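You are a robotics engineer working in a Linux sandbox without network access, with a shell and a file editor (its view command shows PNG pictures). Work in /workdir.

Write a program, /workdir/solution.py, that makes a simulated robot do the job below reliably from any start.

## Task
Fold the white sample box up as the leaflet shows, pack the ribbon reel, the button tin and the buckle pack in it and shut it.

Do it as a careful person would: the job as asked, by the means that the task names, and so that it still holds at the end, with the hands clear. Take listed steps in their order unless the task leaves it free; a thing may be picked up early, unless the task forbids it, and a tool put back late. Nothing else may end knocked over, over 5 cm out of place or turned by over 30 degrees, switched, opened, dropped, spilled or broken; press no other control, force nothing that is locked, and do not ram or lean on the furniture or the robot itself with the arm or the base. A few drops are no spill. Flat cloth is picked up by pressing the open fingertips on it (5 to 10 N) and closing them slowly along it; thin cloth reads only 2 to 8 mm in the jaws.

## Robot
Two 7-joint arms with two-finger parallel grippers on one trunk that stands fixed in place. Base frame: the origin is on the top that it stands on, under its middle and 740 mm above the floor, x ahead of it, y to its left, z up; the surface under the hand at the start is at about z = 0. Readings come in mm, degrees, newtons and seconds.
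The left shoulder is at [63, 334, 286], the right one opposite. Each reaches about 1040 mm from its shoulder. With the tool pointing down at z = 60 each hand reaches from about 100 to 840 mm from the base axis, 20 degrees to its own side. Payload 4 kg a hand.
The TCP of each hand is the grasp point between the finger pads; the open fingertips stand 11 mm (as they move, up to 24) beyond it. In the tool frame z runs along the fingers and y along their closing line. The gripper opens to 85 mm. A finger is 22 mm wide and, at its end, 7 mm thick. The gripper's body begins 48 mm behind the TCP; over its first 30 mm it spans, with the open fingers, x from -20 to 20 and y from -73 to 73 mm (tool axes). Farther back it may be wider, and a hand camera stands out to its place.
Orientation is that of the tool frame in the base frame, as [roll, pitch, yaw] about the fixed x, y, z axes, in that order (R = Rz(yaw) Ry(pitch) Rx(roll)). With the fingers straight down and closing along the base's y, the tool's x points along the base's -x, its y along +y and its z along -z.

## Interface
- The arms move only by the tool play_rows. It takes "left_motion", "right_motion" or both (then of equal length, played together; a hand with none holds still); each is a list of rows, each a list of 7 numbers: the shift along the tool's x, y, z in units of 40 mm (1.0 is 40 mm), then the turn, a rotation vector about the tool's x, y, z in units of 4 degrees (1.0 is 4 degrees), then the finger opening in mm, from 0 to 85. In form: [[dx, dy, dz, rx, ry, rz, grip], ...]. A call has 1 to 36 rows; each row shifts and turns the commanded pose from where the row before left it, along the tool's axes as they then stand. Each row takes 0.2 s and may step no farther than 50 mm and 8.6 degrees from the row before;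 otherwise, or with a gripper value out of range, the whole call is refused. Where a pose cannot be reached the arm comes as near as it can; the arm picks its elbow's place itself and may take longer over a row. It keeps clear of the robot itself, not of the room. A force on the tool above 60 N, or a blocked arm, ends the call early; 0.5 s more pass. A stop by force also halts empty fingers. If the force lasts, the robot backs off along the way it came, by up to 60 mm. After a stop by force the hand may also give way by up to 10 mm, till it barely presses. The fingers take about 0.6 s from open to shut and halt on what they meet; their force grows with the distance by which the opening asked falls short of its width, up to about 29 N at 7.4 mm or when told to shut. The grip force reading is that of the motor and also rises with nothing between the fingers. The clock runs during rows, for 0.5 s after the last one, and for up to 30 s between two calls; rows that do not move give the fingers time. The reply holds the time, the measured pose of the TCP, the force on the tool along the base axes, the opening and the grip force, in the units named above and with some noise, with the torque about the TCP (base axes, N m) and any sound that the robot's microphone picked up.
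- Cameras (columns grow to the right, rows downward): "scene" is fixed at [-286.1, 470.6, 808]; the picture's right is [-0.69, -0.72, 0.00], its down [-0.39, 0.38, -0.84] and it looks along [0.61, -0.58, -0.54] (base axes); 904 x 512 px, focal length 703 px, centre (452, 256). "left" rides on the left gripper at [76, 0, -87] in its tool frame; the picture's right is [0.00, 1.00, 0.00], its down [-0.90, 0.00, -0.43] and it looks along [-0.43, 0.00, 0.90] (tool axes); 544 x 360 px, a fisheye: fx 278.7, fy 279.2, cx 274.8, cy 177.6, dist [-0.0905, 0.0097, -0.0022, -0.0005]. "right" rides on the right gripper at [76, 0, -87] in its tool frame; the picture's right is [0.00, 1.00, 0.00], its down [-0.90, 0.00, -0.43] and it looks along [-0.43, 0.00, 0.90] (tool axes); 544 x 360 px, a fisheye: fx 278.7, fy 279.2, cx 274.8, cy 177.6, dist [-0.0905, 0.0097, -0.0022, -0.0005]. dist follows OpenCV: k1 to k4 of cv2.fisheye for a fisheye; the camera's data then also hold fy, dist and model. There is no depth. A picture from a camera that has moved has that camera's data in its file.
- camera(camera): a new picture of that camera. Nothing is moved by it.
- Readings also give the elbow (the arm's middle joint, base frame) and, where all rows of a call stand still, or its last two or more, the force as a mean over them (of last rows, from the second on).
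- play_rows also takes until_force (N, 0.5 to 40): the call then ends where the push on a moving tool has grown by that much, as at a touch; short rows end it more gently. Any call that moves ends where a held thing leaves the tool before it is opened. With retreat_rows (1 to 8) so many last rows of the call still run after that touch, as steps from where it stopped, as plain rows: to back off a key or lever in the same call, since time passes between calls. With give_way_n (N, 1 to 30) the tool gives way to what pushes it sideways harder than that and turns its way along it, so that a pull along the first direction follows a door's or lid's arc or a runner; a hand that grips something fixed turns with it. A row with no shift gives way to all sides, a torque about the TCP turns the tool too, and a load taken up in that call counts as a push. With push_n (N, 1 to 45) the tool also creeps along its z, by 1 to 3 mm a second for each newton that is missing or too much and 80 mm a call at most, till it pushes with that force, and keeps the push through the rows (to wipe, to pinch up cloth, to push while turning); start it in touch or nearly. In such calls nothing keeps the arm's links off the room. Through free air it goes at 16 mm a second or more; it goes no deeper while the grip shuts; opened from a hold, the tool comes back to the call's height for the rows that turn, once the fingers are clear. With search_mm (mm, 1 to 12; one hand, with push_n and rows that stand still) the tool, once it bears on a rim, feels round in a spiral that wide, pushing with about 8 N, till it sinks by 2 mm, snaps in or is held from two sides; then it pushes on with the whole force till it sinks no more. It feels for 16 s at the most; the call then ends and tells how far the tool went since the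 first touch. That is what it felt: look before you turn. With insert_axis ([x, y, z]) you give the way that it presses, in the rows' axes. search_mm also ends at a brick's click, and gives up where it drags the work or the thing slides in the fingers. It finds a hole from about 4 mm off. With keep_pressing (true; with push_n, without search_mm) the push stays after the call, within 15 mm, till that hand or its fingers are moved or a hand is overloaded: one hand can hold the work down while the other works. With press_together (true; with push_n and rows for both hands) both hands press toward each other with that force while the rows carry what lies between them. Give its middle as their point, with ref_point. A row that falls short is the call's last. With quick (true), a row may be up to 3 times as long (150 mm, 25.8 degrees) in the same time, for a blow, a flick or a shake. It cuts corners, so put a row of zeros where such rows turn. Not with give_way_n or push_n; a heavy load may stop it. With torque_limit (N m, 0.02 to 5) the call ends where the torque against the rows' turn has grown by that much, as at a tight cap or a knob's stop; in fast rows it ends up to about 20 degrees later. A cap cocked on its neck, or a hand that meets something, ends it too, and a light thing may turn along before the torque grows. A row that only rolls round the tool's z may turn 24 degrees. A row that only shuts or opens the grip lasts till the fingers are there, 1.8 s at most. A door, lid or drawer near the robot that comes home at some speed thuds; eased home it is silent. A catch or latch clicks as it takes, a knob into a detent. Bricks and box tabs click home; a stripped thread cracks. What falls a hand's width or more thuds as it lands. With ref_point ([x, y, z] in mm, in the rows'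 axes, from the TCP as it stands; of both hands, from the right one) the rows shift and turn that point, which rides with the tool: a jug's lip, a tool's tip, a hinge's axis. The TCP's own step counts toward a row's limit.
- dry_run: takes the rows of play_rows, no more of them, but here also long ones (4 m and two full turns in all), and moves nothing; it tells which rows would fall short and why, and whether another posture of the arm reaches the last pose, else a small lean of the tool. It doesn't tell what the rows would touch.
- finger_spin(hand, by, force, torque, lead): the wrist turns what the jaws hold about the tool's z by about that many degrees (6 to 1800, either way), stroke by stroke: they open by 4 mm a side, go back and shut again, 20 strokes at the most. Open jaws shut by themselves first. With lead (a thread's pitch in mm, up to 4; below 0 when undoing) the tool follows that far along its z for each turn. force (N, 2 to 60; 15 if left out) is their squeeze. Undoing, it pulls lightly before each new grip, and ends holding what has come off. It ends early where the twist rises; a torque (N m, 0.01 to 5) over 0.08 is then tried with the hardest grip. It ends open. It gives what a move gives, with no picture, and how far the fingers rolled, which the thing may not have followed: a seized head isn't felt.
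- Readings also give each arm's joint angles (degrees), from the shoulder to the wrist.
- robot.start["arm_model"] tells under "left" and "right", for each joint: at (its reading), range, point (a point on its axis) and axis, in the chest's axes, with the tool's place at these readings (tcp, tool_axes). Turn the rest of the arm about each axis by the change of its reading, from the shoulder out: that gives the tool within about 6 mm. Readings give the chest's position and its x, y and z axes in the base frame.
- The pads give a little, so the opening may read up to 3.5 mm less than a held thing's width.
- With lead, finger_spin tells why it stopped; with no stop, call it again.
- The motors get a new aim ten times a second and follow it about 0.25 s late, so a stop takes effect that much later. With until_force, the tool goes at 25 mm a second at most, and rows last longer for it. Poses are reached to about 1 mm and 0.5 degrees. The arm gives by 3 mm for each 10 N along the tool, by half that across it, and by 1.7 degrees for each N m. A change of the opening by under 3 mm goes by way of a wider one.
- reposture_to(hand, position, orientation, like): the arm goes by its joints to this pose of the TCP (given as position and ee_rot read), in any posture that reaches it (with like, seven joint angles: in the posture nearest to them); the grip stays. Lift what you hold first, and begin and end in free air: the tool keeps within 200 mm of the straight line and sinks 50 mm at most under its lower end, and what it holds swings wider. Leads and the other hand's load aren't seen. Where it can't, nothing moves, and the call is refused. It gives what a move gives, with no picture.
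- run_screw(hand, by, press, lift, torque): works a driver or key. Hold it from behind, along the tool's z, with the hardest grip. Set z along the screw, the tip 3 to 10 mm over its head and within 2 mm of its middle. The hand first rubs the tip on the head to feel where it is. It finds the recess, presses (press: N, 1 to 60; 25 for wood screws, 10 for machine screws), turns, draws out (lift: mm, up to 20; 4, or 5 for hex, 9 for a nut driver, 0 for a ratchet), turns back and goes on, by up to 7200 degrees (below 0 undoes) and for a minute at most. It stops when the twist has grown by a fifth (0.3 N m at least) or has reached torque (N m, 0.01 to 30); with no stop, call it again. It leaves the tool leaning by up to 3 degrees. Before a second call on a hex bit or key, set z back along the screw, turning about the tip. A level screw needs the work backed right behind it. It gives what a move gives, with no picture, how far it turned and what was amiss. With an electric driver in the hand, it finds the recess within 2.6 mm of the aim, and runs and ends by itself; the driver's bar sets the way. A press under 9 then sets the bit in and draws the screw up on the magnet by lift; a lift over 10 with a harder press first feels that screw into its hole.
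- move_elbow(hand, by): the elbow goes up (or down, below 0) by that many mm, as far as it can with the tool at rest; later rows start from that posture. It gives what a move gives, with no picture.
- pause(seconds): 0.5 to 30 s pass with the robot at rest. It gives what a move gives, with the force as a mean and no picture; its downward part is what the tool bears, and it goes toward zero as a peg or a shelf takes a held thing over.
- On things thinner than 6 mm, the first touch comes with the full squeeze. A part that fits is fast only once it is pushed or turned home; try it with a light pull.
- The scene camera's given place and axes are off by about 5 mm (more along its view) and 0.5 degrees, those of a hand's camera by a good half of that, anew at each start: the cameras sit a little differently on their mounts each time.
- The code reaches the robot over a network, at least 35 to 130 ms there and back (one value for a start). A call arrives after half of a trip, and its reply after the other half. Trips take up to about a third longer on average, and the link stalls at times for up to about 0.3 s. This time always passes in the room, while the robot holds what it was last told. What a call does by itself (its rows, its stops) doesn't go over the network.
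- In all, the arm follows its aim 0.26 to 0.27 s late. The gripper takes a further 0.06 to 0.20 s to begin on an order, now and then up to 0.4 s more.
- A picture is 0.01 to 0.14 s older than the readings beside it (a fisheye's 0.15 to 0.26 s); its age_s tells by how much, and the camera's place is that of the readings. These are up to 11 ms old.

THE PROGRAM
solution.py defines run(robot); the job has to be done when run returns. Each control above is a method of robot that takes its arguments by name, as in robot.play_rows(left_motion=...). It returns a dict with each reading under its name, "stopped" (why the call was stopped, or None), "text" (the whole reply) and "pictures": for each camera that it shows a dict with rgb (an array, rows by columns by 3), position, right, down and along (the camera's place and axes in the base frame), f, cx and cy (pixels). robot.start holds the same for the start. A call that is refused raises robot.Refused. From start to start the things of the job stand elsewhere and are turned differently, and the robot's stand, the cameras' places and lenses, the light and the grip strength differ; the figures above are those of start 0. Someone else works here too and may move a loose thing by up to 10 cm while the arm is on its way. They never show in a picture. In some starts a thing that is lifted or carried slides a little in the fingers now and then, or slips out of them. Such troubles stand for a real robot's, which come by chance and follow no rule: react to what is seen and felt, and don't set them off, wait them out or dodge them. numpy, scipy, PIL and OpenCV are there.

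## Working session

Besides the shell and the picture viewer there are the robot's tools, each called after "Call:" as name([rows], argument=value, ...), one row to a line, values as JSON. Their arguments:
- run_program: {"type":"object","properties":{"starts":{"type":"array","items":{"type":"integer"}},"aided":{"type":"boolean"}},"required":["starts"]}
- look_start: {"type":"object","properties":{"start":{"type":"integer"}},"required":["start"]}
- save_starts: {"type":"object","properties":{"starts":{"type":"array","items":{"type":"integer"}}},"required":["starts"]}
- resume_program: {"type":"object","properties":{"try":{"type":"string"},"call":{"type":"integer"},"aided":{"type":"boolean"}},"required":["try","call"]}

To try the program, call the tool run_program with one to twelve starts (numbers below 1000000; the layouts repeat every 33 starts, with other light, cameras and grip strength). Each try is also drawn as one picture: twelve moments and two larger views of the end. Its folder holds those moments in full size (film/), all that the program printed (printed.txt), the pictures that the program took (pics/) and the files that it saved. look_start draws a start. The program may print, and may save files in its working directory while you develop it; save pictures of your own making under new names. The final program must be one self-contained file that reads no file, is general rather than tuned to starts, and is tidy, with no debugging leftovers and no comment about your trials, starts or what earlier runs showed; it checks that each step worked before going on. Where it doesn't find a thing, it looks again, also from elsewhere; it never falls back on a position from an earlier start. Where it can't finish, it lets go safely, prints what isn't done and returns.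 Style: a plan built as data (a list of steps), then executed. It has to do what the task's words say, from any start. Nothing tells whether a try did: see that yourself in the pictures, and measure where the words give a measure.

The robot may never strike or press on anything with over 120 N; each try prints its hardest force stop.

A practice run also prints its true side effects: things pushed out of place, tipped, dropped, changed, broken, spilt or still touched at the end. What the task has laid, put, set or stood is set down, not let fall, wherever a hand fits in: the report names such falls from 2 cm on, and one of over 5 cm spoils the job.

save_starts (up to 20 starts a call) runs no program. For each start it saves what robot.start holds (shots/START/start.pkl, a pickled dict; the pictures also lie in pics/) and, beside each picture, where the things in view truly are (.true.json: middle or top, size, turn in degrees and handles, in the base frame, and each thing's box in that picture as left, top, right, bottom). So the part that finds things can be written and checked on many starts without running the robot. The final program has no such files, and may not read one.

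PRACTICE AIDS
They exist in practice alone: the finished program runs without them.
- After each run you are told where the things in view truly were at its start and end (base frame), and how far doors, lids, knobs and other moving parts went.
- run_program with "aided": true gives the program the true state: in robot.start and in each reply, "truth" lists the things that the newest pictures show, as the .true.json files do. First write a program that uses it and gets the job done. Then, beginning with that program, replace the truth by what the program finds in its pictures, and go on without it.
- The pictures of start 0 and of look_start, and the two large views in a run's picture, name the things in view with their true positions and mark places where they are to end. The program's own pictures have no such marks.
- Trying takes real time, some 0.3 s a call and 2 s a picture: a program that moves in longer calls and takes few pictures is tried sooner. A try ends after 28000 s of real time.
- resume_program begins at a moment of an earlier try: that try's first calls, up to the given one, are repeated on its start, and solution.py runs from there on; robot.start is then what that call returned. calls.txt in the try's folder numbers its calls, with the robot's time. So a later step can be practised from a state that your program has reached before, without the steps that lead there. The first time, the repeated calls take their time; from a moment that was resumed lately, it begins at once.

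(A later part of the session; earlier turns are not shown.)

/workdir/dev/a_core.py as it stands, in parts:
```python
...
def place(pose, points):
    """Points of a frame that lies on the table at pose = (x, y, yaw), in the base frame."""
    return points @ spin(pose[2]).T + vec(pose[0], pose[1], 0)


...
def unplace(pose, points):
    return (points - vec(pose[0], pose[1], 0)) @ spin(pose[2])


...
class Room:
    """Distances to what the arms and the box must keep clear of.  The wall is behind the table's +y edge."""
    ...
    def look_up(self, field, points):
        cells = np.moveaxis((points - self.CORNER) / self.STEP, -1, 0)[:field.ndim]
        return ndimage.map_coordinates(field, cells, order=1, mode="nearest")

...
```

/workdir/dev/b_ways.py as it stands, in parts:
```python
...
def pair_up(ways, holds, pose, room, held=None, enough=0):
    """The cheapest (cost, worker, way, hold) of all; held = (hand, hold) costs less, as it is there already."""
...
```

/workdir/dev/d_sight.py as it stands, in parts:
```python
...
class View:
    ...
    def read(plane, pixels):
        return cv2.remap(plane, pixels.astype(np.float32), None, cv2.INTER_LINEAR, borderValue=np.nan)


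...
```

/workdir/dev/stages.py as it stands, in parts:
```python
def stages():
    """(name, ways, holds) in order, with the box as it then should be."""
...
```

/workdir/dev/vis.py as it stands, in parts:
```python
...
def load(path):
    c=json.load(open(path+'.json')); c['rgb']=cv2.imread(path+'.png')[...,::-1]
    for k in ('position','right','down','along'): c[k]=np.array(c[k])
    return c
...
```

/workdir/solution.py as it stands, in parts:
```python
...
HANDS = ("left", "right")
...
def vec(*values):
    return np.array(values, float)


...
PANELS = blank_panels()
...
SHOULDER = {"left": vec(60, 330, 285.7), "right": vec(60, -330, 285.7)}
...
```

```bash
cd /workdir && cat dev/d_sight.py
```

```text
# ---------------------------------------------------------------- seeing

CAMERAS = HANDS + ("scene",)


class View:
    """A picture as planes of lightness and colour; what the robot itself hides is NaN in them."""

    def __init__(self, camera, data, balls):
        self.camera = camera
        self.position = vec(*data["position"])
        self.axes = np.array([data[key] for key in ("right", "down", "along")])
        self.focal, self.centre = vec(data["f"], data.get("fy", data["f"])), vec(data["cx"], data["cy"])
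        self.lens = data.get("dist")
        rgb = data["rgb"].astype(np.float32)
        red, green, blue = np.log(cv2.GaussianBlur(rgb, (0, 0), 1.2) + 4).transpose(2, 0, 1)
        self.light = np.log(cv2.GaussianBlur(rgb, (0, 0), 0.6).mean(2) + 4)
        self.green, self.warm, self.red = green - 0.58 * red - 0.42 * blue, red - blue, red - green
        self.plain = (np.maximum(red, green) < np.log(246)) & (self.light > np.log(60)) & (self.warm < 0.48)
        self.hidden = self.covered(balls)
        self.light[self.hidden] = np.nan

    def bent(self, angle):
        """How far from the middle, in focal lengths, a ray at this angle to the axis lands."""
        if self.lens is None:
            return np.tan(np.minimum(angle, 1.4))
        return angle * np.polyval([*self.lens[::-1], 1], np.minimum(angle, 1.3) ** 2)

    def covered(self, balls):
        height, width = self.light.shape
        flat = (np.mgrid[1:height:3, 1:width:3][::-1].transpose(1, 2, 0) - self.centre) / self.focal
        angles = np.linspace(0, 1.3, 200)
        angle = np.interp(np.linalg.norm(flat, axis=2), self.bent(angles), angles)[..., None]
        rays = np.dstack([np.sin(angle) * unit(flat + 1e-9), np.cos(angle)]) @ self.axes
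        to = balls[:, :3] - self.position
        grazing = (to ** 2).sum(1) - balls[:, 3] ** 2
        apart = grazing > 45 ** 2
        mask = (rays @ to[apart].T > np.sqrt(grazing[apart])).any(2) | (angle[..., 0] > 1.03)
        return cv2.resize(mask.astype(np.uint8), (width, height), interpolation=cv2.INTER_NEAREST) > 0

    def project(self, points, error=np.zeros(6)):
        """Pixels of points; error is the shift and turn of the camera on its mount."""
        q = ((points - self.position) @ self.axes.T - error[:3]) @ turn(error[3:])
        off_axis = np.hypot(q[..., :1], q[..., 1:2]) + 1e-9
        return self.centre + self.focal * q[..., :2] / off_axis * self.bent(np.arctan2(off_axis, q[..., 2:]))

    @staticmethod
    def read(plane, pixels):
        return cv2.remap(plane, pixels.astype(np.float32), None, cv2.INTER_LINEAR, borderValue=np.nan)


def mean_seen(values):
    return np.nansum(values, 0) / np.maximum(np.isfinite(values).sum(0), 1)


def level_grid(middle, cells, step, z=0.0):
    """Points (x, y, 3) of a level square with so many cells each way from its middle."""
    grid = np.mgrid[-cells:cells + 1, -cells:cells + 1, :1][..., 0].transpose(1, 2, 0) * float(step)
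    return grid + vec(middle[0], middle[1], z)


def match(evidence, points, weights, middle, span, yaws, step):
    """The pose within span of middle at which the weighted points gather the most evidence, and how much."""
    cells, rim = int(span / step), int(np.hypot(points[:, 0], points[:, 1]).max() / step) + 1
    scores = np.zeros((len(yaws), 2 * cells + 1, 2 * cells + 1))
    for z in np.unique(points[:, 2]):
        layer = evidence(level_grid(middle, cells + rim, step, z)).astype(np.float32)
        here = points[:, 2] == z
        for score, yaw in zip(scores, yaws):
            kernel = np.zeros((2 * rim + 1, 2 * rim + 1), np.float32)
            np.add.at(kernel, tuple(np.round(points[here] @ spin(yaw).T / step).astype(int).T[:2] + rim), weights[here])
            score += cv2.matchTemplate(layer, kernel, cv2.TM_CCORR)
    k, i, j = np.unravel_index(scores.argmax(), scores.shape)
    return vec(middle[0] + (i - cells) * step, middle[1] + (j - cells) * step, yaws[k]), scores.max()


def pattern(outlines, band, step, z=0.0, depth=None):
    """Points in a flat shape (to some depth) that weigh 1 in all, and points round it that weigh -1."""
    grid = level_grid((0, 0), int((max(abs(o).max() for o in outlines) + band) / step) + 1, step, z)
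    filled = ndimage.binary_closing(np.any([inside(o, grid) for o in outlines], 0))
    core = filled & (ndimage.distance_transform_edt(filled) * step <= (depth or np.inf))
    ring = ~filled & (ndimage.distance_transform_edt(~filled) * step <= band)
    return grid[core | ring], (core / core.sum() - ring / ring.sum())[core | ring]


THINGS = {"ribbon reel": disc(52), "button tin": disc(50), "buckle pack": oblong(42, 75)}
COLOURED = {"ribbon reel": [disc(43)], "button tin": [disc(50)],
            "buckle pack": [oblong(42, 20) + vec(0, y) for y in (-27.5, 27.5)]}
CREASES = [name for name in PANELS if name != "floor"]


def card_rim(step=7):
    """For each panel, points along its edge as cut and the direction out of the panel at each."""
    rims = {}
    for name, (*_, outline) in PANELS.items():
        corners = np.c_[outline, np.full(len(outline), CARD / 2)]
        points, outward = [], []
        for a, b in zip(corners, np.roll(corners, -1, 0)):
            run = along(a, b, step)[1:-1]
            normal = np.cross(unit(b - a), Z)
            points += [*run]
            outward += [normal * np.sign(normal @ (a - corners.mean(0)))] * len(run)
        rims[name] = np.array(points), np.array(outward)
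    tabs = rims["inner"][0]
    tabs[(tabs[:, 1] == INNER_END) & (abs(abs(tabs[:, 0]) - 53) < 18), 1] -= 2.8
    return rims


RIMS = card_rim()


class Sight:
    """Finds things in pictures.  It keeps an estimate, with its spread, of the box's pose, of the angles
    of its creases and of how each camera sits on its mount."""

    def __init__(self):
        self.state = np.zeros(3 + len(CREASES) + 6 * len(CAMERAS))
        self.spread = np.diag(np.r_[np.full(3 + len(CREASES), 0.2), [1.6, 1.6, 3.6, 0.2, 0.2, 0.25] * 2, 6, 6, 10, 0.6, 0.6, 0.6] ** 2)
        self.table_green = {}

    @property
    def box(self):
        return self.state[:3].copy()

    @property
    def angles(self):
        return dict(zip(CREASES, self.state[3:]))

    @staticmethod
    def mount(camera):
        return 3 + len(CREASES) + 6 * CAMERAS.index(camera) + np.arange(6)

    def expect(self, index, value, doubt):
        self.state[index] = value
        self.spread[index, :] = self.spread[:, index] = 0
        self.spread[index, index] = np.square(doubt)

    def expect_box(self, pose, doubt):
        self.expect([0, 1, 2], pose, vec(doubt, doubt, doubt / 3))

    def expect_angle(self, name, angle, doubt):
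        self.expect(3 + CREASES.index(name), angle, doubt)

    def learn_table_colour(self, views):
        """For each camera: the table is the greenest of the large, dull areas."""
        for camera in CAMERAS:
            green = np.concatenate([v.green[v.plain & ~v.hidden] for v in views if v.camera == camera])
            counts, edges = np.histogram(green, 200, (-0.1, 0.1))
            counts = ndimage.gaussian_filter1d(counts.astype(float), 2)
            peaks = np.flatnonzero((counts == ndimage.maximum_filter1d(counts, 9)) & (counts > 0.2 * counts.max()))
            self.table_green[camera] = edges[peaks[-1]]

    def plane(self, view, kind):
        """How much each pixel looks like a kind of thing."""
        tint = view.green - self.table_green[view.camera]
        table = view.plain & (abs(tint) < 0.014) & ~view.hidden
        usual = np.median(view.light[table]) if table.sum() > 2000 else 5.0
        table &= view.light < usual + 0.27
        if kind == "table":
            value = table
        elif kind == "card":
            value = 1.0 * (~table & (view.light > usual + 0.05) & (view.warm < 0.42)) - table
        elif kind == "board":
            value = np.clip((usual - view.light) / 0.3, -0.5, 1) + np.clip(tint / 0.025, -1, 1)
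            value[(abs(tint) > 0.07) | (view.warm > 0.48)] = 1
        elif kind == "ribbon reel":
            value = (view.red > 0.5) & (tint < -0.25) & (view.warm - view.red < 0.25)
        elif kind == "button tin":
            value = ndimage.binary_fill_holes((tint > 0.075) & (view.red < 0.03) & (abs(view.warm - 0.18) < 0.22))
        else:
            value = (view.warm < -0.1) & (tint < -0.03)
        return np.where(view.hidden, np.nan, value).astype(np.float32)

    def pixels(self, view, points):
        return view.project(points, self.state[self.mount(view.camera)])

    def silhouette(self, view, angles=None):
        """Where the box should be in a view."""
        mask = np.zeros(view.light.shape, np.uint8)
        for name, (R, t) in panel_frames(angles or self.angles).items():
            border = self.pixels(view, place(self.box, BORDERS[name] @ R.T + t))
            cv2.fillPoly(mask, [np.round(border * 8).astype(np.int32)], 1, shift=3)
        return mask

    def evidence(self, views, kind, at_box=None):
        """A function that tells how much points of the room look like a kind of thing in these views;
        at_box is what the box's own pixels are to count as."""
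        planes = [self.plane(view, kind) for view in views]
        for view, plane in zip(views, planes if at_box is not None else []):
            plane[cv2.dilate(self.silhouette(view), np.ones((7, 7), np.uint8)) > view.hidden] = at_box
        return lambda points: mean_seen(np.array([v.read(plane, self.pixels(v, points)) for v, plane in zip(views, planes)]))

    def find_table(self, views):
        """The table's pose, with y toward either long edge."""
        evidence = self.evidence(views, "table")
        pose, _ = match(evidence, *pattern([TABLE], 80, 16), (0, 0), 800, np.arange(0, 180, 2.0), 16)
        return match(evidence, *pattern([TABLE], 24, 6, depth=24), pose, 42, pose[2] + np.arange(-3, 3.1, 0.5), 6)

    def find_leaflet(self, views, table):
        """The pose of the middle of the leaflet's lower edge, with y the way that it leans."""
        points, weights = pattern([oblong(LEAFLET_W, 264)], 33, 11)
        height = np.round((points[:, 1] + 132) / 33) / 9
        points = points[:, :1] * X + (height + 1 / 18)[:, None] * LEAFLET_TOP
        points[:, 2] = np.maximum(points[:, 2], 0)
        evidence = self.evidence(views, "card", -1)
        yaws = table[2] + np.r_[np.arange(-48, 49, 6), np.arange(132, 229, 6)]
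        pose, _ = match(evidence, points, weights, table, 500, yaws, 12)
        return match(evidence, points, weights, pose, 25, pose[2] + np.arange(-6, 6.1, 1.5), 5)

    def find_blank(self, views, table):
        outlines = [panel[3] for panel in PANELS.values()]
        evidence = self.evidence(views, "card")
        pose, _ = match(evidence, *pattern(outlines, 24, 8, depth=40), table, 600, np.arange(0, 360, 4.0), 8)
        return match(evidence, *pattern(outlines, 12, 3, depth=12), pose, 24, pose[2] + np.arange(-4, 4.1), 3)

    def find_thing(self, views, name, middle, span, base):
        """The pose of a trimming that rests at the height base."""
        evidence, top, round_ = self.evidence(views, name), base + THING_HEIGHT, len(THINGS[name]) > 4
        yaws = [0.0] if round_ else np.arange(0, 180, 12.0)
        pose, _ = match(evidence, *pattern(COLOURED[name], 20, 4, top), middle, span, yaws, 4)
        yaws = [0.0] if round_ else pose[2] + np.arange(-14, 15, 2)
        return match(evidence, *pattern(COLOURED[name], 8, 1, top - 6), pose, 14, yaws, 1)

    def find_board(self, views, middle):
        return match(self.evidence(views, "board"), *pattern([BOARD], 12, 3, BOARD_HEIGHT, 18), middle, 120,
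                     np.arange(0, 180, 2.0), 3)

    def find_clutter(self, views, table, board):
        """Points of the table that it is covered at, by other things than the box and the board."""
        grid = place(table, level_grid((0, 0), 125, 6))
        covered = self.evidence(views, "table")(grid) < 0.08
        known = (cKDTree(place(self.box, card_points({}))).query(grid)[0] < 20) | (oblong_distance(BOARD, unplace(board, grid)) < 15)
        known |= np.min([segment_distance(grid, a, b) - r for a, b, r in POLE + FEET], 0) < 15
        covered &= ~known & (oblong_distance(TABLE, unplace(table, grid)) < 0)
        return grid[ndimage.binary_opening(covered, np.ones((7, 7)))]

    def outline(self, view):
        """Where the box's outline should run in a view: a function of the state that gives its pixels,
        and the direction out of the box at each."""
        eye = unplace(self.box, view.position)
        points, ends, owners = [], [], []
        for name, (R, t) in panel_frames(self.angles).items():
            rim, outward = RIMS[name]
            sight = rim - (eye - t) @ R
            face = rim - CARD / 2 * np.sign(sight[:, 2] * (sight * outward).sum(1))[:, None] * Z
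            points.append(face)
            ends.append(np.array([face + np.cross(outward, Z), face + outward]) @ R.T + t)
            owners += [name] * len(rim)
        points, owners = np.vstack(points), np.array(owners)

        def pixels(state, which):
            frames = panel_frames(dict(zip(CREASES, state[3:])))
            posed = np.vstack([points[which & (owners == name)] @ R.T + t for name, (R, t) in frames.items()])
            return view.project(place(state[:3], posed), state[self.mount(view.camera)])

        at = pixels(self.state, np.full(len(points), True))
        ahead, out = self.pixels(view, place(self.box, np.concatenate(ends, 1))) - at
        normal = unit(ahead[:, ::-1] * vec(1, -1) + 1e-9)
        normal *= np.sign((normal * out).sum(1))[:, None]
        beside = view.read(np.float32(self.silhouette(view)), at[:, None] + vec(-5, -3, 3.5, 6)[:, None] * normal[:, None])
        which = (beside[:, :2] > 0.5).all(1) & (beside[:, 2:] < 0.5).all(1)
        return lambda state: pixels(state, which), normal[which]

    def edges(self, view, reach):
        """Measures across the outline for the edge of the card.  Gives the offsets found, how they change
        with the state, and how many places were in view."""
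        pixels, normal = self.outline(view)
        at = pixels(self.state)
        if not len(at):
            return np.zeros(0), np.zeros((0, len(self.state))), 0
        steps = np.arange(-reach - 2, reach + 2.1, 0.5)
        lines = np.exp(view.read(view.light, at[:, None] + steps[:, None] * normal[:, None]))
        seen = np.isfinite(lines).all(1)
        lines = np.nan_to_num(lines, nan=1.0)
        fall = (lines[:, :-4] - lines[:, 4:]) / lines.max(1, keepdims=True)
        best = (fall * (1 - 0.5 * (steps[2:-2] / (reach + 1)) ** 2))[:, 2:-2].argmax(1) + 2
        near = best[:, None] + np.arange(-2, 3)
        peak = np.take_along_axis(fall, near, 1)
        _, slope, curve = np.polynomial.polynomial.polyfit(np.linspace(-1, 1, 5), peak.T, 2)
        summit = -slope / np.minimum(2 * curve, -1e-6)
        offset = steps[2:-2][best] + summit
        good = seen & (peak[:, 2] > 0.05) & (abs(summit) < 0.8) & (lines.min(1) > 55)
        slopes = np.zeros((len(at), len(self.state)))
        for i in np.r_[:3 + len(CREASES), self.mount(view.camera)]:
            slopes[:, i] = ((pixels(self.state + 0.1 * np.eye(len(self.state))[i]) - at) * normal).sum(1) / 0.1
        return offset[good], slopes[good], seen.sum()

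    def fit(self, views):
        """Improves the estimate by the box's outline in these views.  Gives the share of the outline that
        agrees with it, and how many places of it were in view."""
        before, belief = self.state.copy(), np.linalg.inv(self.spread)
        for reach, scale in ((10, 4.0), (6, 2.0), (4, 1.0), (3, 0.7)):
            offsets, slopes, counts = zip(*[self.edges(view, reach) for view in views])
            offsets, slopes, change = np.concatenate(offsets), np.vstack(slopes), np.zeros(len(before))
            for _ in range(6):
                misfit = offsets - slopes @ change
                weighted = slopes.T / (1 + (misfit / scale) ** 2) ** 2 / (2.5 * scale) ** 2
                knowledge = belief + weighted @ slopes
                change = np.linalg.solve(knowledge, weighted @ offsets + belief @ (before - self.state))
            self.state += change
        self.spread = np.linalg.inv(knowledge)
        return (abs(misfit) < 1.5).sum() / max(sum(counts), 1), sum(counts)
```

```bash
cd /workdir && for f in dev/stages.py dev/z_dev.py dev/x4.py dev/x6.py dev/x8.py dev/mk.sh dev/off.py dev/last.sh; do echo "#### $f"; cat $f; done
```

```text
#### dev/stages.py
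def stages():
    """(name, ways, holds) in order, with the box as it then should be."""
    floor = hold_ways([vec(x, y, CARD) for x, y in ((0, 0), (0, 50), (0, -50), (-45, 0), (45, 0))])
    lid = hold_ways([vec(x, y, CARD) for x, y in ((0, 220), (0, 170), (0, 265), (-45, 220), (45, 220))])
    angles, out = {}, []
    def raised(*variants):
        card = np.vstack([card_points({**angles, **v}) for v in variants or [{}]])
        return card[card[:, 2] > 8]
    for name in ("right side", "left side"):
        out.append((name, fold_ways(name, (0, -40, 40), 161), clear_of(floor, raised(*[{name: a} for a in (60, 90, 115, 140, 165)]), 4)))
        angles[name] = 92
    for name in ("left front ear", "right front ear", "right back ear", "left back ear"):
        out.append((name, ear_ways(name, 92, 148), clear_of(floor, raised(), 4)))
        angles[name] = 84
    out.append(("front", roll_ways(), clear_of(hold_ways([vec(x, 50, CARD) for x in (0, -40, 40)]), raised(), 4)))
    angles.update(front=90, top=90, inner=90)
    for name, places in (("flap", (0, -40, 40)), ("right wing", (0, -25, 25)), ("left wing", (0, -25, 25))):
        out.append((name, fold_ways(name, places, 170), clear_of(lid, raised(*[{name: a} for a in (60, 90, 115, 140, 165)]), 4)))
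        angles[name] = 98
    out.append(("back", back_ways(), clear_of(hold_ways([vec(x, y, CARD) for x in (0, -45, 45) for y in (-45, -20)]), raised(dict(back=75)), 4)))
    angles.update(back=90)
    out.append(("shut", shut_ways(), clear_of(hold_ways([vec(x, -83, 54) for x in (0, -60, 60)], (24, 36, 45)), raised(dict(lid=40), dict(lid=55)), 4, FINGER_BALLS)))
    return out
#### dev/z_dev.py


# ================================================================ development glue
import pickle, base64, time
np.set_printoptions(precision=1, suppress=True, linewidth=200)
SHORT = {"front wall": "front", "wall top": "top", "inner wall": "inner", "back wall": "back", "lid flap": "flap",
         "left lid wing": "left wing", "right lid wing": "right wing", "": "box"}


class Spy:
    """Counts the calls and keeps the truth."""
    known = set()
    def __init__(self, robot, count=0):
        self.r, self.count, self.T, self.Refused, self.start = robot, count, {}, robot.Refused, robot.start
        self.keep(robot.start)

    def keep(self, reply):
        self.seen = set()
        for t in reply.get("truth") or []:
            n = t["name"].replace("white sample box", "").strip()
            self.T[SHORT.get(n, n)] = t
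            self.seen.add(SHORT.get(n, n))

    def __getattr__(self, name):
        def call(**k):
            reply = getattr(self.r, name)(**k)
            self.count += 1
            self.keep(reply)
            text = reply.get("text", "")
            if reply.get("stopped") and "as was asked" not in reply["stopped"]:
                print("   STOP", self.count, reply["stopped"])
            for k in reply:
                if k not in Spy.known and k not in self.start and not any(w in k for w in ("mean", "stopped", "taken", "pressing", "stops so", "joints")): Spy.known.add(k); print("   KEY", self.count, k, str(reply[k])[:100])
            for word in ("click", "thud", "crack", "short", "sound", "heard"):
                if word in text:
                    i = text.index(word)
                    print("   TEXT", self.count, text[max(0, i - 80):i + 100].replace("\n", " | "))
                    break
            return reply
        return call


class DevJob(Job):
    told = {}
    def from_truth(self):
        T = self.arms.robot.T
        self.box = vec(*T["box"]["centre"][:2], T["box"]["yaw"])
        self.angles = {n: t["now"] for n, t in T.items() if "now" in t}
        if "sample box leaflet" in T:
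            t = T["sample box leaflet"]
            self.room.leaflet = vec(*place((*t["centre"][:2], t["yaw"]), -96 * Y)[:2], t["yaw"])

    def note(self, what, hand=None, *more):
        spy, arms = self.arms.robot, self.arms
        b = spy.T["box"]
        s = f"[{spy.count} t{arms.reply['clock']:.0f}] {what}"
        if hand:
            s += f" {hand} tcp{unplace(self.box, arms.pose(hand)[0])} F{arms.force(hand) @ spin(self.box[2])}"
        if self.held: s += f" H{arms.force(self.held[0]) @ spin(self.box[2])}"
        print(s, *more, "|", *[int(v) for v in b["centre"][:2]], int(b["yaw"]), f"tilt{b['tilt']}" if b["tilt"] else "",
              " ".join(f"{''.join(w[0] for w in n.split()) if ' ' in n else n}={t['now']:.0f}"
                       for n, t in spy.T.items() if "now" in t and abs(t["now"] - self.told.get(n, 0)) > 1.5))
        self.told.update({n: t["now"] for n, t in spy.T.items() if "now" in t and abs(t["now"] - self.told.get(n, 0)) > 1.5})

    def save(self, name):
        spy = self.arms.robot
        held = self.held and (self.held[0], self.held[1].runs)
        state = dict(count=spy.count, T=spy.T, box=self.box, angles=self.angles, held=held, gap=self.arms.gap,
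                     room=self.room.__dict__, extra=getattr(self, "extra", None))
        pickle.dump(state, open(f"state_{name}.pkl", "wb"))
        print(f"=== saved {name} at call {spy.count}")


def make_job(robot):
    state = pickle.loads(base64.b64decode(STATE)) if STATE else None
    job = DevJob(Spy(robot, state["count"] if state else 0))
    if state:
        job.arms.robot.T = {**state["T"], **job.arms.robot.T}
        job.box, job.angles, job.arms.gap, job.extra = state["box"], state["angles"], state["gap"], state["extra"]
        job.room.__dict__.update(state["room"])
        job.held = state["held"] and (state["held"][0], Way(0, **state["held"][1]))
    elif robot.start["clock"] > 1:
        for hand in HANDS:
            g = robot.start[hand + "_finger_gap"]
            job.arms.gap[hand] = 0.0 if g < 2 else min(85.0, g)
            if robot.start[hand + "_contact_force"][2] > 10: job.held = hand, None
        job.arms.picture("scene")
    return job
#### dev/x4.py
def ear(job, name, ways, holds):
    arms = job.arms
    hand, way = job.begin(ways, holds)
    arms.play(hand, job.posed(way.runs["near"] + way.runs["sweep"]))
    arms.pause(3)
    job.note("swept", hand, arms.reply[hand + "_mean force"])
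    arms.play(hand, job.posed(way.runs["away"]))
    job.note("away", hand)


def front(job, ways, holds):
    arms = job.arms
    for k in range(3):
        hand, way = job.begin(ways, holds)
        if job.lift_edge(hand, way, Y): break
        arms.shift(hand, 25 * Z - 20 * spin(job.box[2]) @ Y)
    arms.play(hand, job.posed(way.runs["under"] + way.runs["up"]))
    runs = way.runs
    def note(s): job.note(s, hand, arms.reply[hand + "_finger_gap"], arms.reply[hand + "_grip_force"])
    note("up")
    if arms.play(hand, job.posed(runs["over"] + runs["down"]), until_force=20):
        note("JAM"); raise Trouble("jam")
    note("down")
    arms.play(hand, job.posed(runs["pinch"])); note("pinch")
    Rb = spin(job.box[2])
    for k in range(3):
        if arms.reply[hand + "_finger_gap"] < 12: break
        arms.shift(hand, Rb @ vec(0, -4, 2)); note("shove")
    arms.set_gap(hand, 30); note("open")
    arms.shift(hand, 60 * Z)
    p, R = arms.pose(hand)
    arms.play(hand, [(place(job.box, vec(0, -79, 24 + 64)), R, 0)] * 3)
    arms.touch(hand, -15 * Z, 3)
    note("top")
    arms.stay(hand, 8, push=-22 * Z)
    note("press")
    arms.shift(hand, 50 * Z)
    note("free")


def back(job, ways, holds):
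    arms = job.arms
    hand, way = job.begin(ways, holds, 20)
    arms.play(hand, job.posed(way.runs["near"]))
    arms.set_gap(hand, 0)
    job.note("gripped", hand, arms.reply[hand + "_finger_gap"])
    for k in range(1, len(way.runs["swing"]), 2):
        arms.play(hand, job.posed(way.runs["swing"][k:k + 2]))
        job.note("swing", hand, arms.reply[hand + "_finger_gap"])
    arms.pause(4)
    job.note("over", hand, arms.reply[hand + "_mean force"])
    arms.set_gap(hand, 50)
    arms.play(hand, job.posed(way.runs["away"]))
    job.note("away", hand)
    job.let_go()
    job.save("back")


def shut(job, ways, holds):
    arms = job.arms
    hand, way = job.begin(ways, holds, 15)
    arms.play(hand, job.posed(way.runs["near"] + way.runs["over"][:5]))
    job.note("up", hand)
    for pose in way.runs["over"][5:]:
        arms.play(hand, job.posed([pose]))
        job.note("over", hand)
    job.let_go()
    job.park(other(hand))
    job.save("half")
    for pose in way.runs["down"]:
        stopped = arms.play(hand, job.posed([pose]), until_force=12)
        job.note("down", hand)
        if stopped: break
    arms.picture("scene"); arms.picture(other(hand))
    arms.pause(4)
    job.note("shut", hand, arms.reply[hand + "_mean force"])
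    arms.shift(hand, 100 * Z)
    job.note("free", hand)
    arms.pause(5)
    job.note("free", hand)


def run(robot):
    job = make_job(robot); job.from_truth()
    for name, ways, holds in stages()[-2 if robot.start['clock'] > 1 else 0:]:
        job.from_truth()
        if "ear" in name: ear(job, name, ear_ways(name, job.angles[PANELS[name][0]], 148), holds)
        elif name in ("front", "back", "shut"): globals()[name](job, ways, holds)
        else: job.fold(name, ways, holds, 4)
#### dev/x6.py
def flap_ways(swing=60):
    ways = []
    for x in (0, -40, 40):
        for roll in (90, -90):
            R = downward(roll + 90)
            def at(a, gap, up=0):
                crease = BACK_CREASE + x * X + (FLAP_Y - HALF_D + 1) * swung(Y, a)
                return crease + (16 + 24 + up) * Z, R, gap
            ways.append(Way(0, near=[at(0, 40, 50), at(0, 40)], swing=[at(a, 0) for a in np.linspace(0, swing, 9)], away=[at(swing, 60), at(swing, 60, 50)]))
    return ways


def back(job, ways, holds):
    arms = job.arms
    hand, way = job.begin(flap_ways(SWING), holds, 20)
    arms.play(hand, job.posed(way.runs["near"]))
    arms.set_gap(hand, 0)
    job.note("gripped", hand, arms.reply[hand + "_finger_gap"])
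    for k in range(1, len(way.runs["swing"]), 4):
        arms.play(hand, job.posed(way.runs["swing"][k:k + 4]))
        arms.picture("scene")
        job.note("swing", hand, arms.reply[hand + "_finger_gap"])
    arms.pause(3)
    arms.set_gap(hand, 60)
    arms.play(hand, job.posed(way.runs["away"]))
    job.let_go()
    arms.picture("scene")
    job.note("away", hand)


def shut(job, ways, holds):
    arms = job.arms
    ways = [w for w in ways if w.P[0][0] == 0] or ways
    hand, way = job.begin(ways, holds, 20)
    x = way.P[0][0]
    finger = Finger(-Y, 0 if np.allclose(Finger(-Y, 0, 10).R, way.R[0]) else 180, 10)
    arms.play(hand, job.posed([finger.at(lid_tip(x, 20, 20) + 70 * Y + h * Z) for h in (140, 0)]))
    arms.play(hand, job.posed([finger.at(lid_tip(x, a, 30 + max(0, a - 50) * 0.5) - 3 * Y) for a in (25, 32, 40, 50, 60, 70, 80, 90, 100)]))
    def at(a, s):
        return finger.at(LID_HINGE + x * X + s * swung(Y, a) + CARD / 2 * swung(Y, a - 90))
    def look(what, h=hand):
        arms.pause(0.5)
        f = vec(*arms.reply[h + "_mean force"]) @ spin(job.box[2])
        arms.picture("scene")
        job.note(what, h, np.round(f, 2).tolist())
    arms.play(hand, job.posed([at(a, s) for a, s in ((110, 90), (116, 65), (122, 45), (130, 42), (140, 42))])); look("140")
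    guide = other(hand)
    job.let_go()
    options = []
    for roll in (0, 180, 90, -90):
        g = Finger(Y, roll, 25)
        if roll % 180: g.reach[1] += 7
        crease = LID_HINGE + (FLAP_Y - LID_Y) * swung(Y, 162)
        sweep = [g.at(crease + 30 * swung(Y, a) + CARD / 2 * swung(Y, a - 90)) for a in np.arange(190, 268, 11)]
        options.append(Way(0 if roll % 180 == 0 else 1, near=[(sweep[0][0] + vec(0, -60, 0), g.R, 0.0)], sweep=sweep))
    gw = rate(guide, options, job.box, job.room)[0][1]
    job.go(guide, *job.posed(gw.runs["near"])[0])
    arms.play(hand, job.posed([at(a, s) for a, s in ((150, 44), (156, 45), (161, 46))])); look("161")
    job.from_truth()
    arms.play(guide, job.posed(gw.runs["sweep"])); look("guided", guide)
    arms.picture(guide)
    for a in (165, 169, 172):
        arms.play(hand, job.posed([at(a, 46)]), until_force=10); look(str(a))
    arms.shift(guide, spin(job.box[2]) @ vec(0, -50, 20)); look("guide off")
    for a in (176, 181):
        arms.play(hand, job.posed([at(a, 46)]), until_force=10); look(str(a))
    arms.shift(hand, 40 * Z); arms.pause(3); look("free")
    job.from_truth()
    arms.play(hand, job.posed([(at(180, 145)[0] + 60 * Z, finger.R, 0)]))
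    arms.touch(hand, -70 * Z, 8); look("front press")
    arms.pause(20); look("held")
    arms.shift(hand, 60 * Z); arms.pause(1); look("free")
    arms.pause(15); look("later")


SWING = 60
def run(robot):
    job = make_job(robot); job.from_truth()
    S = stages()
    for name, ways, holds in S[-2:]:
        job.from_truth()
        globals()[name](job, ways, holds)
#### dev/x8.py
def run(robot):
    arms = Arms(robot)
    for hand in HANDS:
        here = to_chart(hand, *(v[None] for v in arms.pose(hand)))[0]
        up = here.copy(); up[2] = 690
        top = vec(here[0], 380, 750, 0, 0, here[5])
        arms.play(hand, arms.thin_out(hand, [here, up, top]))
    for hand in HANDS:
        here = to_chart(hand, *(v[None] for v in arms.pose(hand)))[0]
        for roll in (-120, 0, 120) if here[5] < 0 else (120, 0, -120):
            there = np.r_[here[:5], roll]
            arms.play(hand, arms.thin_out(hand, [here, there]))
            here = there
            time.sleep(0.4)
            arms.picture(hand)
    arms.picture("scene")
    pickle.dump({k: v for k, v in arms.reply.items() if k != "pictures"}, open("last.pkl", "wb"))
#### dev/mk.sh
#!/bin/bash
# usage: mk.sh experiment.py [state.pkl]
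cd /workdir
{ cat dev/a_core.py dev/b_ways.py dev/c_job.py dev/stages.py dev/z_dev.py; echo; if [ -n "$2" ]; then echo "STATE = '$(base64 -w0 $2)'"; python3 -c "import pickle,sys;print('resume at call',pickle.load(open('$2','rb'))['count'],file=sys.stderr)"; else echo "STATE = None"; fi; cat dev/$1; } > solution.py
python3 -c "import solution"
#### dev/off.py
"""offline harness"""
import sys,glob,json,pickle,time,re; sys.path.insert(0,'/workdir/dev')
from layouts import *
for f in ('a_core','d_sight','b_ways'): exec(open(f'/workdir/dev/{f}.py').read())
np.set_printoptions(precision=1,suppress=True,linewidth=200)
def data(f):
    c=json.load(open(f[:-4]+'.json')); c['rgb']=np.ascontiguousarray(cv2.imread(f)[...,::-1]); return c
CAM_AT=vec(76,0,-87); CAM_AX=np.array([[0,1,0],[-0.903,0,-0.43],[-0.43,0,0.903]])
def tool_of(c):
    R=np.array([c[k] for k in ('right','down','along')]).T@CAM_AX
    return vec(*c['position'])-R@CAM_AT,R
def balls_of(tools,gap=85):
    out=[FIXED_BALLS]
    for h,(p,R) in tools.items():
        out.append(np.c_[arm_centres(h,hand_centres(p[None],R[None],gap),posture(h,p[None],R[None])[1])[0],ARM_RADII])
    return np.vstack(out)
def survey_views(n):
    fs=sorted(glob.glob(f'/workdir/runs/048_start{n}/pics/*.png')); cs=[(f[:-4].split('_')[-1],data(f)) for f in fs]
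    tools={h:tool_of(c) for h,c in cs[:2]}; views=[]
    for i,(h,c) in enumerate(cs):
        if i==3: tools['right']=tool_of(cs[6][1])
        if h in HANDS: tools[h]=tool_of(c)
        views.append(View(h,c,balls_of(tools)))
    return views
def true_pose(T):
    b=T['white sample box']; pts=[(vec(0,0),vec(*b['centre'][:2]))]
    for k,(x,y) in {'lid':(0,219.05),'lid flap':(0,322),'inner wall':(0,-169.5),'right side':(122.25,0),'left side':(-122.25,0),'front wall':(0,-112.1),'back wall':(0,112.1),'wall top':(0,-141)}.items():
        if 'white sample box '+k in T: pts.append((vec(x,y),vec(*T['white sample box '+k]['centre'][:2])))
    a,c=(np.array(v) for v in zip(*pts)); A=(a-a.mean(0))@vec(1,0)+1j*((a-a.mean(0))@vec(0,1)); C=(c-c.mean(0))@np.array([1,1j])
    yaw=np.degrees(np.angle((C*A.conj()).sum())) if len(a)>2 else b['yaw']
    return vec(*(c.mean(0)-spin(yaw)[:2,:2]@a.mean(0)),yaw)
def diff(a,b): return vec(a[0]-b[0],a[1]-b[1],wrap(a[2]-b[2]))
SURVEYS=(33,34,35,36,38,42,43,47,49,50,55,64)
#### dev/last.sh
#!/bin/bash
d=$(ls -d /workdir/runs/* | tail -${2:-1}); for x in $d; do echo $x; cut -c1-${1:-220} $x/printed.txt; done
```

```bash
cd /workdir; cat tmp/t5.py tmp/feas.py dev/layouts.py tmp/sheet.py; ls runs | tail -30
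```

```text
exec(open('/workdir/dev/off.py').read())
tiles=[]
for n in SURVEYS:
    views=survey_views(n); S=Sight(); S.learn_table_colour(views)
    table,_=S.find_table(views); box,_=S.find_blank(views,table); S.expect_box(box,10); S.fit(views); leaf,_=S.find_leaflet(views,table)
    if cos(leaf[2]-table[2])<0: table[2]+=180
    things={k:S.find_thing(views,k,table,750,9)[0] for k in THINGS}
    board,_=S.find_board(views,np.mean(list(things.values()),0)); clutter=S.find_clutter(views,table,board)
    clutter=clutter[oblong_distance(oblong(LEAFLET_W,193),unplace(leaf,clutter)-LEAFLET_HEEL/2)>30]
    pickle.dump(dict(table=table,leaflet=leaf,board=board,clutter=clutter,things=things,box=S.box),open(f'tmp/room{n%33}.pkl','wb'))
    t0=time.time(); room=Room(table,leaf,board,clutter); print(n,time.time()-t0)
    G=place(table,level_grid((0,0),200,4)[:,90:311])
    im=np.dstack([room.look_up(room.plan,G),room.look_up(room.space,G+20*Z),room.look_up(room.space,G+120*Z)]).transpose(1,0,2)[::-1]
    tiles.append((np.clip(im,0,40)*6).astype(np.uint8))
cv2.imwrite('tmp/col.png',np.vstack([np.hstack(tiles[i:i+4]) for i in range(0,12,4)]))
import sys,time; sys.path.insert(0,'/workdir/dev')
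from layouts import *
for f in ('a_core','b_ways','stages'): exec(open(f'/workdir/dev/{f}.py').read())
t=time.time(); S=stages(); print(time.time()-t,[(n,len(w),len(h)) for n,w,h in S])
for n in map(int,sys.argv[1:]):
    T=layout(n); b=T['white sample box']; pose=vec(*b['centre'][:2],b['yaw'])
    room=Room(); t=T.get('sample box leaflet')
    if t: room.leaflet = vec(*place((*t["centre"][:2], t["yaw"]), -96 * Y)[:2], t["yaw"])
    t0=time.time()
    print(n,pose,[f"{pair_up(w,h,pose,room)[0]:.1f}" for _,w,h in S],f"{time.time()-t0:.1f}s")
import json,glob,numpy as np
def layout(n):
    T={}
    for f in glob.glob(f'/workdir/shots/{n}/pics/000_*.true.json'):
        for t in json.load(open(f))['things']: T[t['name']]=t
    return T
STARTS=[n if n!=8 else 41 for n in range(33)]
if __name__=='__main__':
    for n in STARTS:
        T=layout(n); f=lambda k:(T[k]['centre'][:2],T[k]['yaw']) if k in T else None
        print(n,f('white sample box'),f('sample box leaflet'),f('ribbon reel'),f('button tin'),f('buckle pack'),[ (k,T[k].get('centre')) for k in T if 'sample box' not in k and k not in('ribbon reel','button tin','buckle pack')])
import sys,glob,cv2,numpy as np
fs=[f for a in sys.argv[2:] for f in sorted(glob.glob(a))]
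k=int(sys.argv[1])
ims=[cv2.resize(cv2.imread(f),(544,360) if 'scene' not in f else (544,308)) for f in fs]
ims=[np.pad(i,((0,360-len(i)),(0,0),(0,0))) for i in ims]
for i,f in zip(ims,fs): cv2.putText(i,f.split('/')[-1][:-4],(5,15),0,0.5,(0,255,255),1)
while len(ims)%k: ims.append(ims[0]*0)
cv2.imwrite('/workdir/tmp/sheet.png',np.vstack([np.hstack(ims[i:i+k]) for i in range(0,len(ims),k)]))
036_start25
036_start27
036_start29
037_start29
038_start27
038_start29
039_start25
039_start29
040_start25
040_start58
041_start58
042_start0
042_start33
043_start33
044_start33
045_start33
046_start33
047_start0
048_start33
048_start34
048_start35
048_start36
048_start38
048_start42
048_start43
048_start47
048_start49
048_start50
048_start55
048_start64
```

View /workdir/start0/pics/000_scene.png

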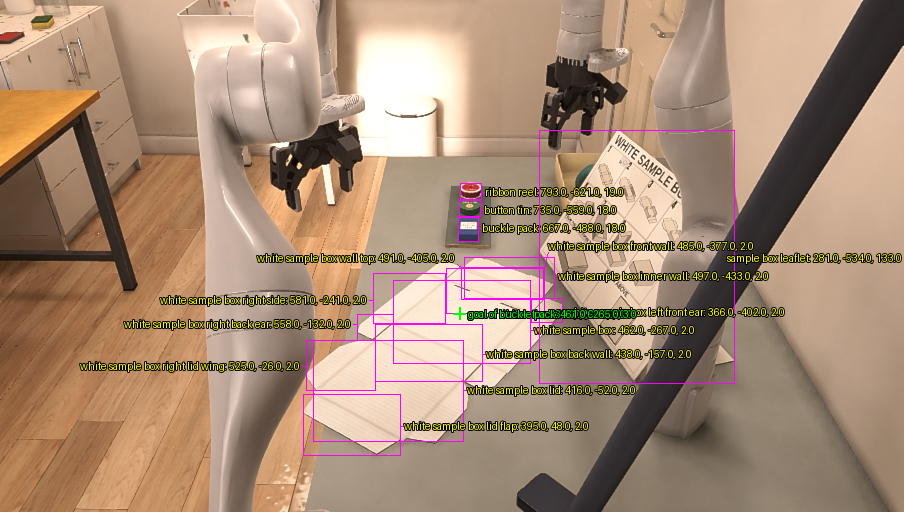

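View /workdir/tmp/col.png

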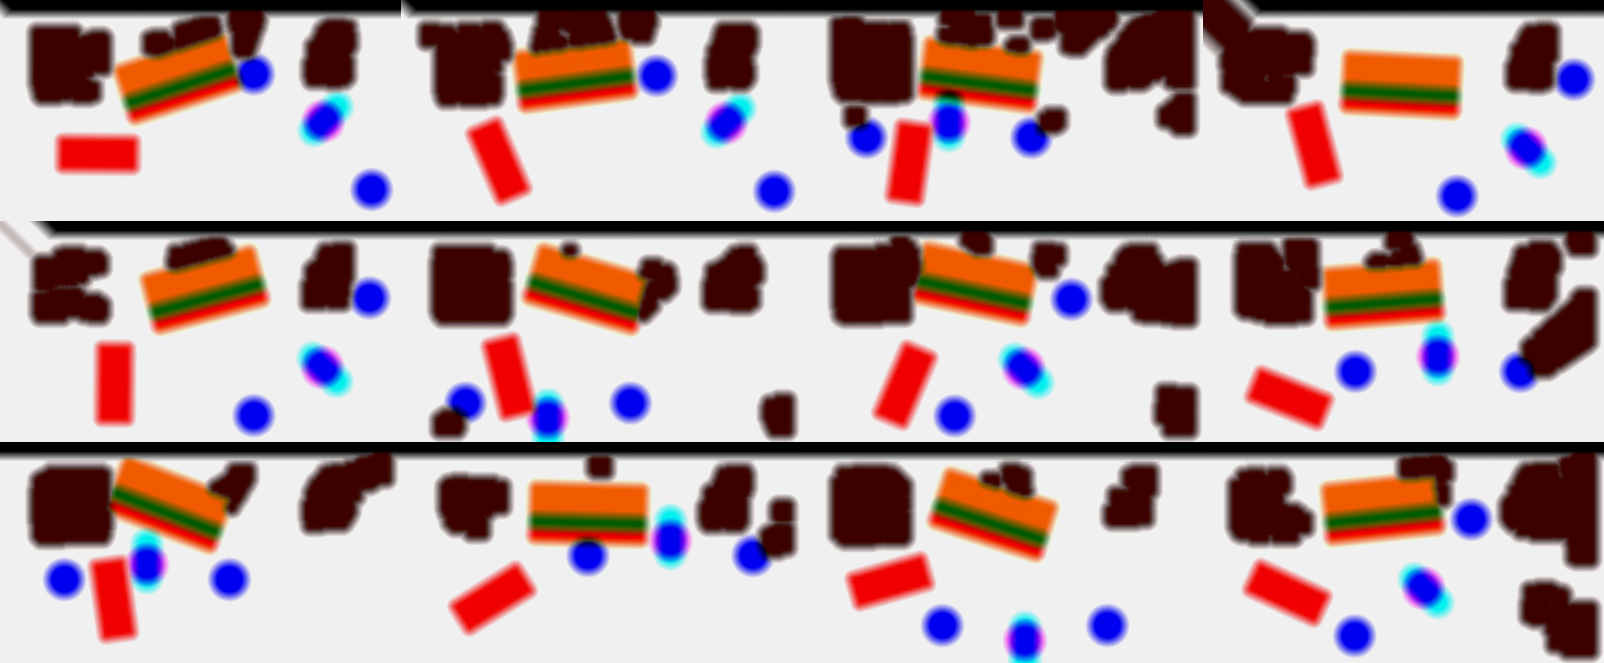

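```bash
cd /workdir && cat >> dev/off.py <<'E'
ROOMS=(0,1,2,3,5,9,10,14,16,17,22,31)
def load_room(n):
    d=pickle.load(open(f'/workdir/tmp/room{n}.pkl','rb')); return Room(d['table'],d['leaflet'],d['board'],d['clutter']),d
def draw_room(room,boxes=(),label='',scale=3.0,pts=()):
    nx,ny=int(800/scale),int(460/scale)
    G=place(room.table,np.mgrid[-nx:nx,-ny:ny,:1][...,0].transpose(1,2,0)*scale)
    im=np.dstack([room.look_up(room.plan,G),room.look_up(room.space,G+20*Z),room.look_up(room.space,G+120*Z)]).transpose(1,0,2)[::-1]
    im=np.ascontiguousarray((np.clip(im,0,8)*20+70).astype(np.uint8))
    px=lambda p:(unplace(room.table,p)[...,:2]/scale*vec(1,-1)+vec(nx,ny))
    cv2.polylines(im,[px(place(room.table,np.c_[TABLE,np.zeros(4)])).astype(np.int32)],True,(0,0,0))
    for h in HANDS:
        cv2.circle(im,tuple(px(SHOULDER[h]).astype(int)),int(715/scale),(0,140,0) if h=='left' else (160,0,160)); cv2.putText(im,h[0].upper(),tuple(px(SHOULDER[h]).astype(int)+[-5,5]),0,0.5,(255,255,255),2)
    cv2.arrowedLine(im,tuple(px(vec(0,0,0)).astype(int)),tuple(px(vec(120,0,0)).astype(int)),(0,0,0))
    for pose,col in boxes:
        for name,(*_,o) in PANELS.items(): cv2.polylines(im,[px(place(pose,np.c_[o,np.zeros(len(o))])).astype(np.int32)],True,col,2 if name=='floor' else 1)
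    for p,col in pts: cv2.circle(im,tuple(px(vec(p[0],p[1],0)).astype(int)),1,col,-1)
    cv2.putText(im,label,(5,ny*2-6),0,0.55,(0,0,255),2)
    return im
def sheet(tiles,k=3,f='/workdir/tmp/col.png'):
    while len(tiles)%k: tiles.append(tiles[0]*0)
    cv2.imwrite(f,np.vstack([np.hstack(tiles[i:i+k]) for i in range(0,len(tiles),k)]))
E
cat > tmp/t6.py <<'E'
exec(open('/workdir/dev/off.py').read()); exec(open('/workdir/dev/stages.py').read())
t=time.time(); S=stages(); print(time.time()-t,[(n,len(w),len(h)) for n,w,h in S])
tiles=[]
for n in ROOMS:
    room,d=load_room(n); t0=time.time()
    print(n,d['box'],[f"{pair_up(w,h,d['box'],room)[0]:.1f}" for _,w,h in S],f"{time.time()-t0:.1f}s")
    tiles.append(draw_room(room,[(d['box'],(0,0,0))],str(n)))
sheet(tiles)
E
python3 tmp/t6.py
```

```text
1.354921817779541 [('right side', 6, 1086), ('left side', 6, 950), ('left front ear', 8, 1197), ('right front ear', 8, 1178), ('right back ear', 8, 1159), ('left back ear', 8, 1140), ('front', 2, 581), ('flap', 6, 1103), ('right wing', 6, 970), ('left wing', 6, 872), ('back', 12, 670), ('shut', 6, 290)]
0 [ 461.8 -266.9   11.9] ['4.2', '4.5', '3.7', '3.6', '4.8', '3.6', '4.5', '4.3', '4.2', '4.3', '4.8', '4.6'] 1.8s
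1 [ 502.2 -283.5   76.1] ['4.2', '4.2', '3.6', '4.0', '3.6', '4.2', '5.3', '4.4', '4.2', 'inf', '6.4', 'inf'] 0.9s
2 [185.1  99.9 349.9] ['4.7', '6.2', 'inf', '4.8', '7.2', 'inf', 'inf', 'inf', '4.3', 'inf', '5.5', '8.1'] 1.2s
3 [295.6 423.8 139.7] ['4.4', '4.8', '4.2', '3.6', 'inf', '5.9', '6.1', '4.8', 'inf', '5.8', 'inf', 'inf'] 0.2s
5 [321.5 435.3 104.5] ['4.2', '5.2', '5.5', '4.2', 'inf', 'inf', '5.2', 'inf', 'inf', 'inf', 'inf', 'inf'] 0.2s
9 [ 160.1 -145.9  195.3] ['4.3', '4.7', '5.0', 'inf', 'inf', '7.2', 'inf', '8.0', 'inf', 'inf', '7.0', '10.1'] 0.8s
10 [122.7 125.7 117.9] ['inf', '6.0', '4.0', 'inf', '5.9', 'inf', 'inf', 'inf', 'inf', 'inf', '7.7', 'inf'] 0.3s
14 [  40.3 -162.7    5. ] ['5.4', 'inf', 'inf', 'inf', 'inf', 'inf', 'inf', 'inf', 'inf', 'inf', 'inf', 'inf'] 0.0s
16 [105.1 166.  350. ] ['5.3', '7.9', 'inf', '7.4', '8.9', 'inf', 'inf', 'inf', '13.6', 'inf', 'inf', 'inf'] 0.3s
17 [ 266.9 -305.1   10.7] ['4.2', 'inf', 'inf', '3.6', '4.2', 'inf', 'inf', '4.9', '4.4', '5.3', '5.1', '4.8'] 1.3s
22 [119.8 161.1 176.7] ['7.1', '8.1', '11.5', 'inf', 'inf', '4.4', 'inf', 'inf', 'inf', '8.6', '9.7', 'inf'] 0.6s
31 [110.  131.5 128.5] ['6.4', '5.9', '6.3', 'inf', 'inf', 'inf', '8.2', 'inf', 'inf', 'inf', 'inf', 'inf'] 0.4s
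```

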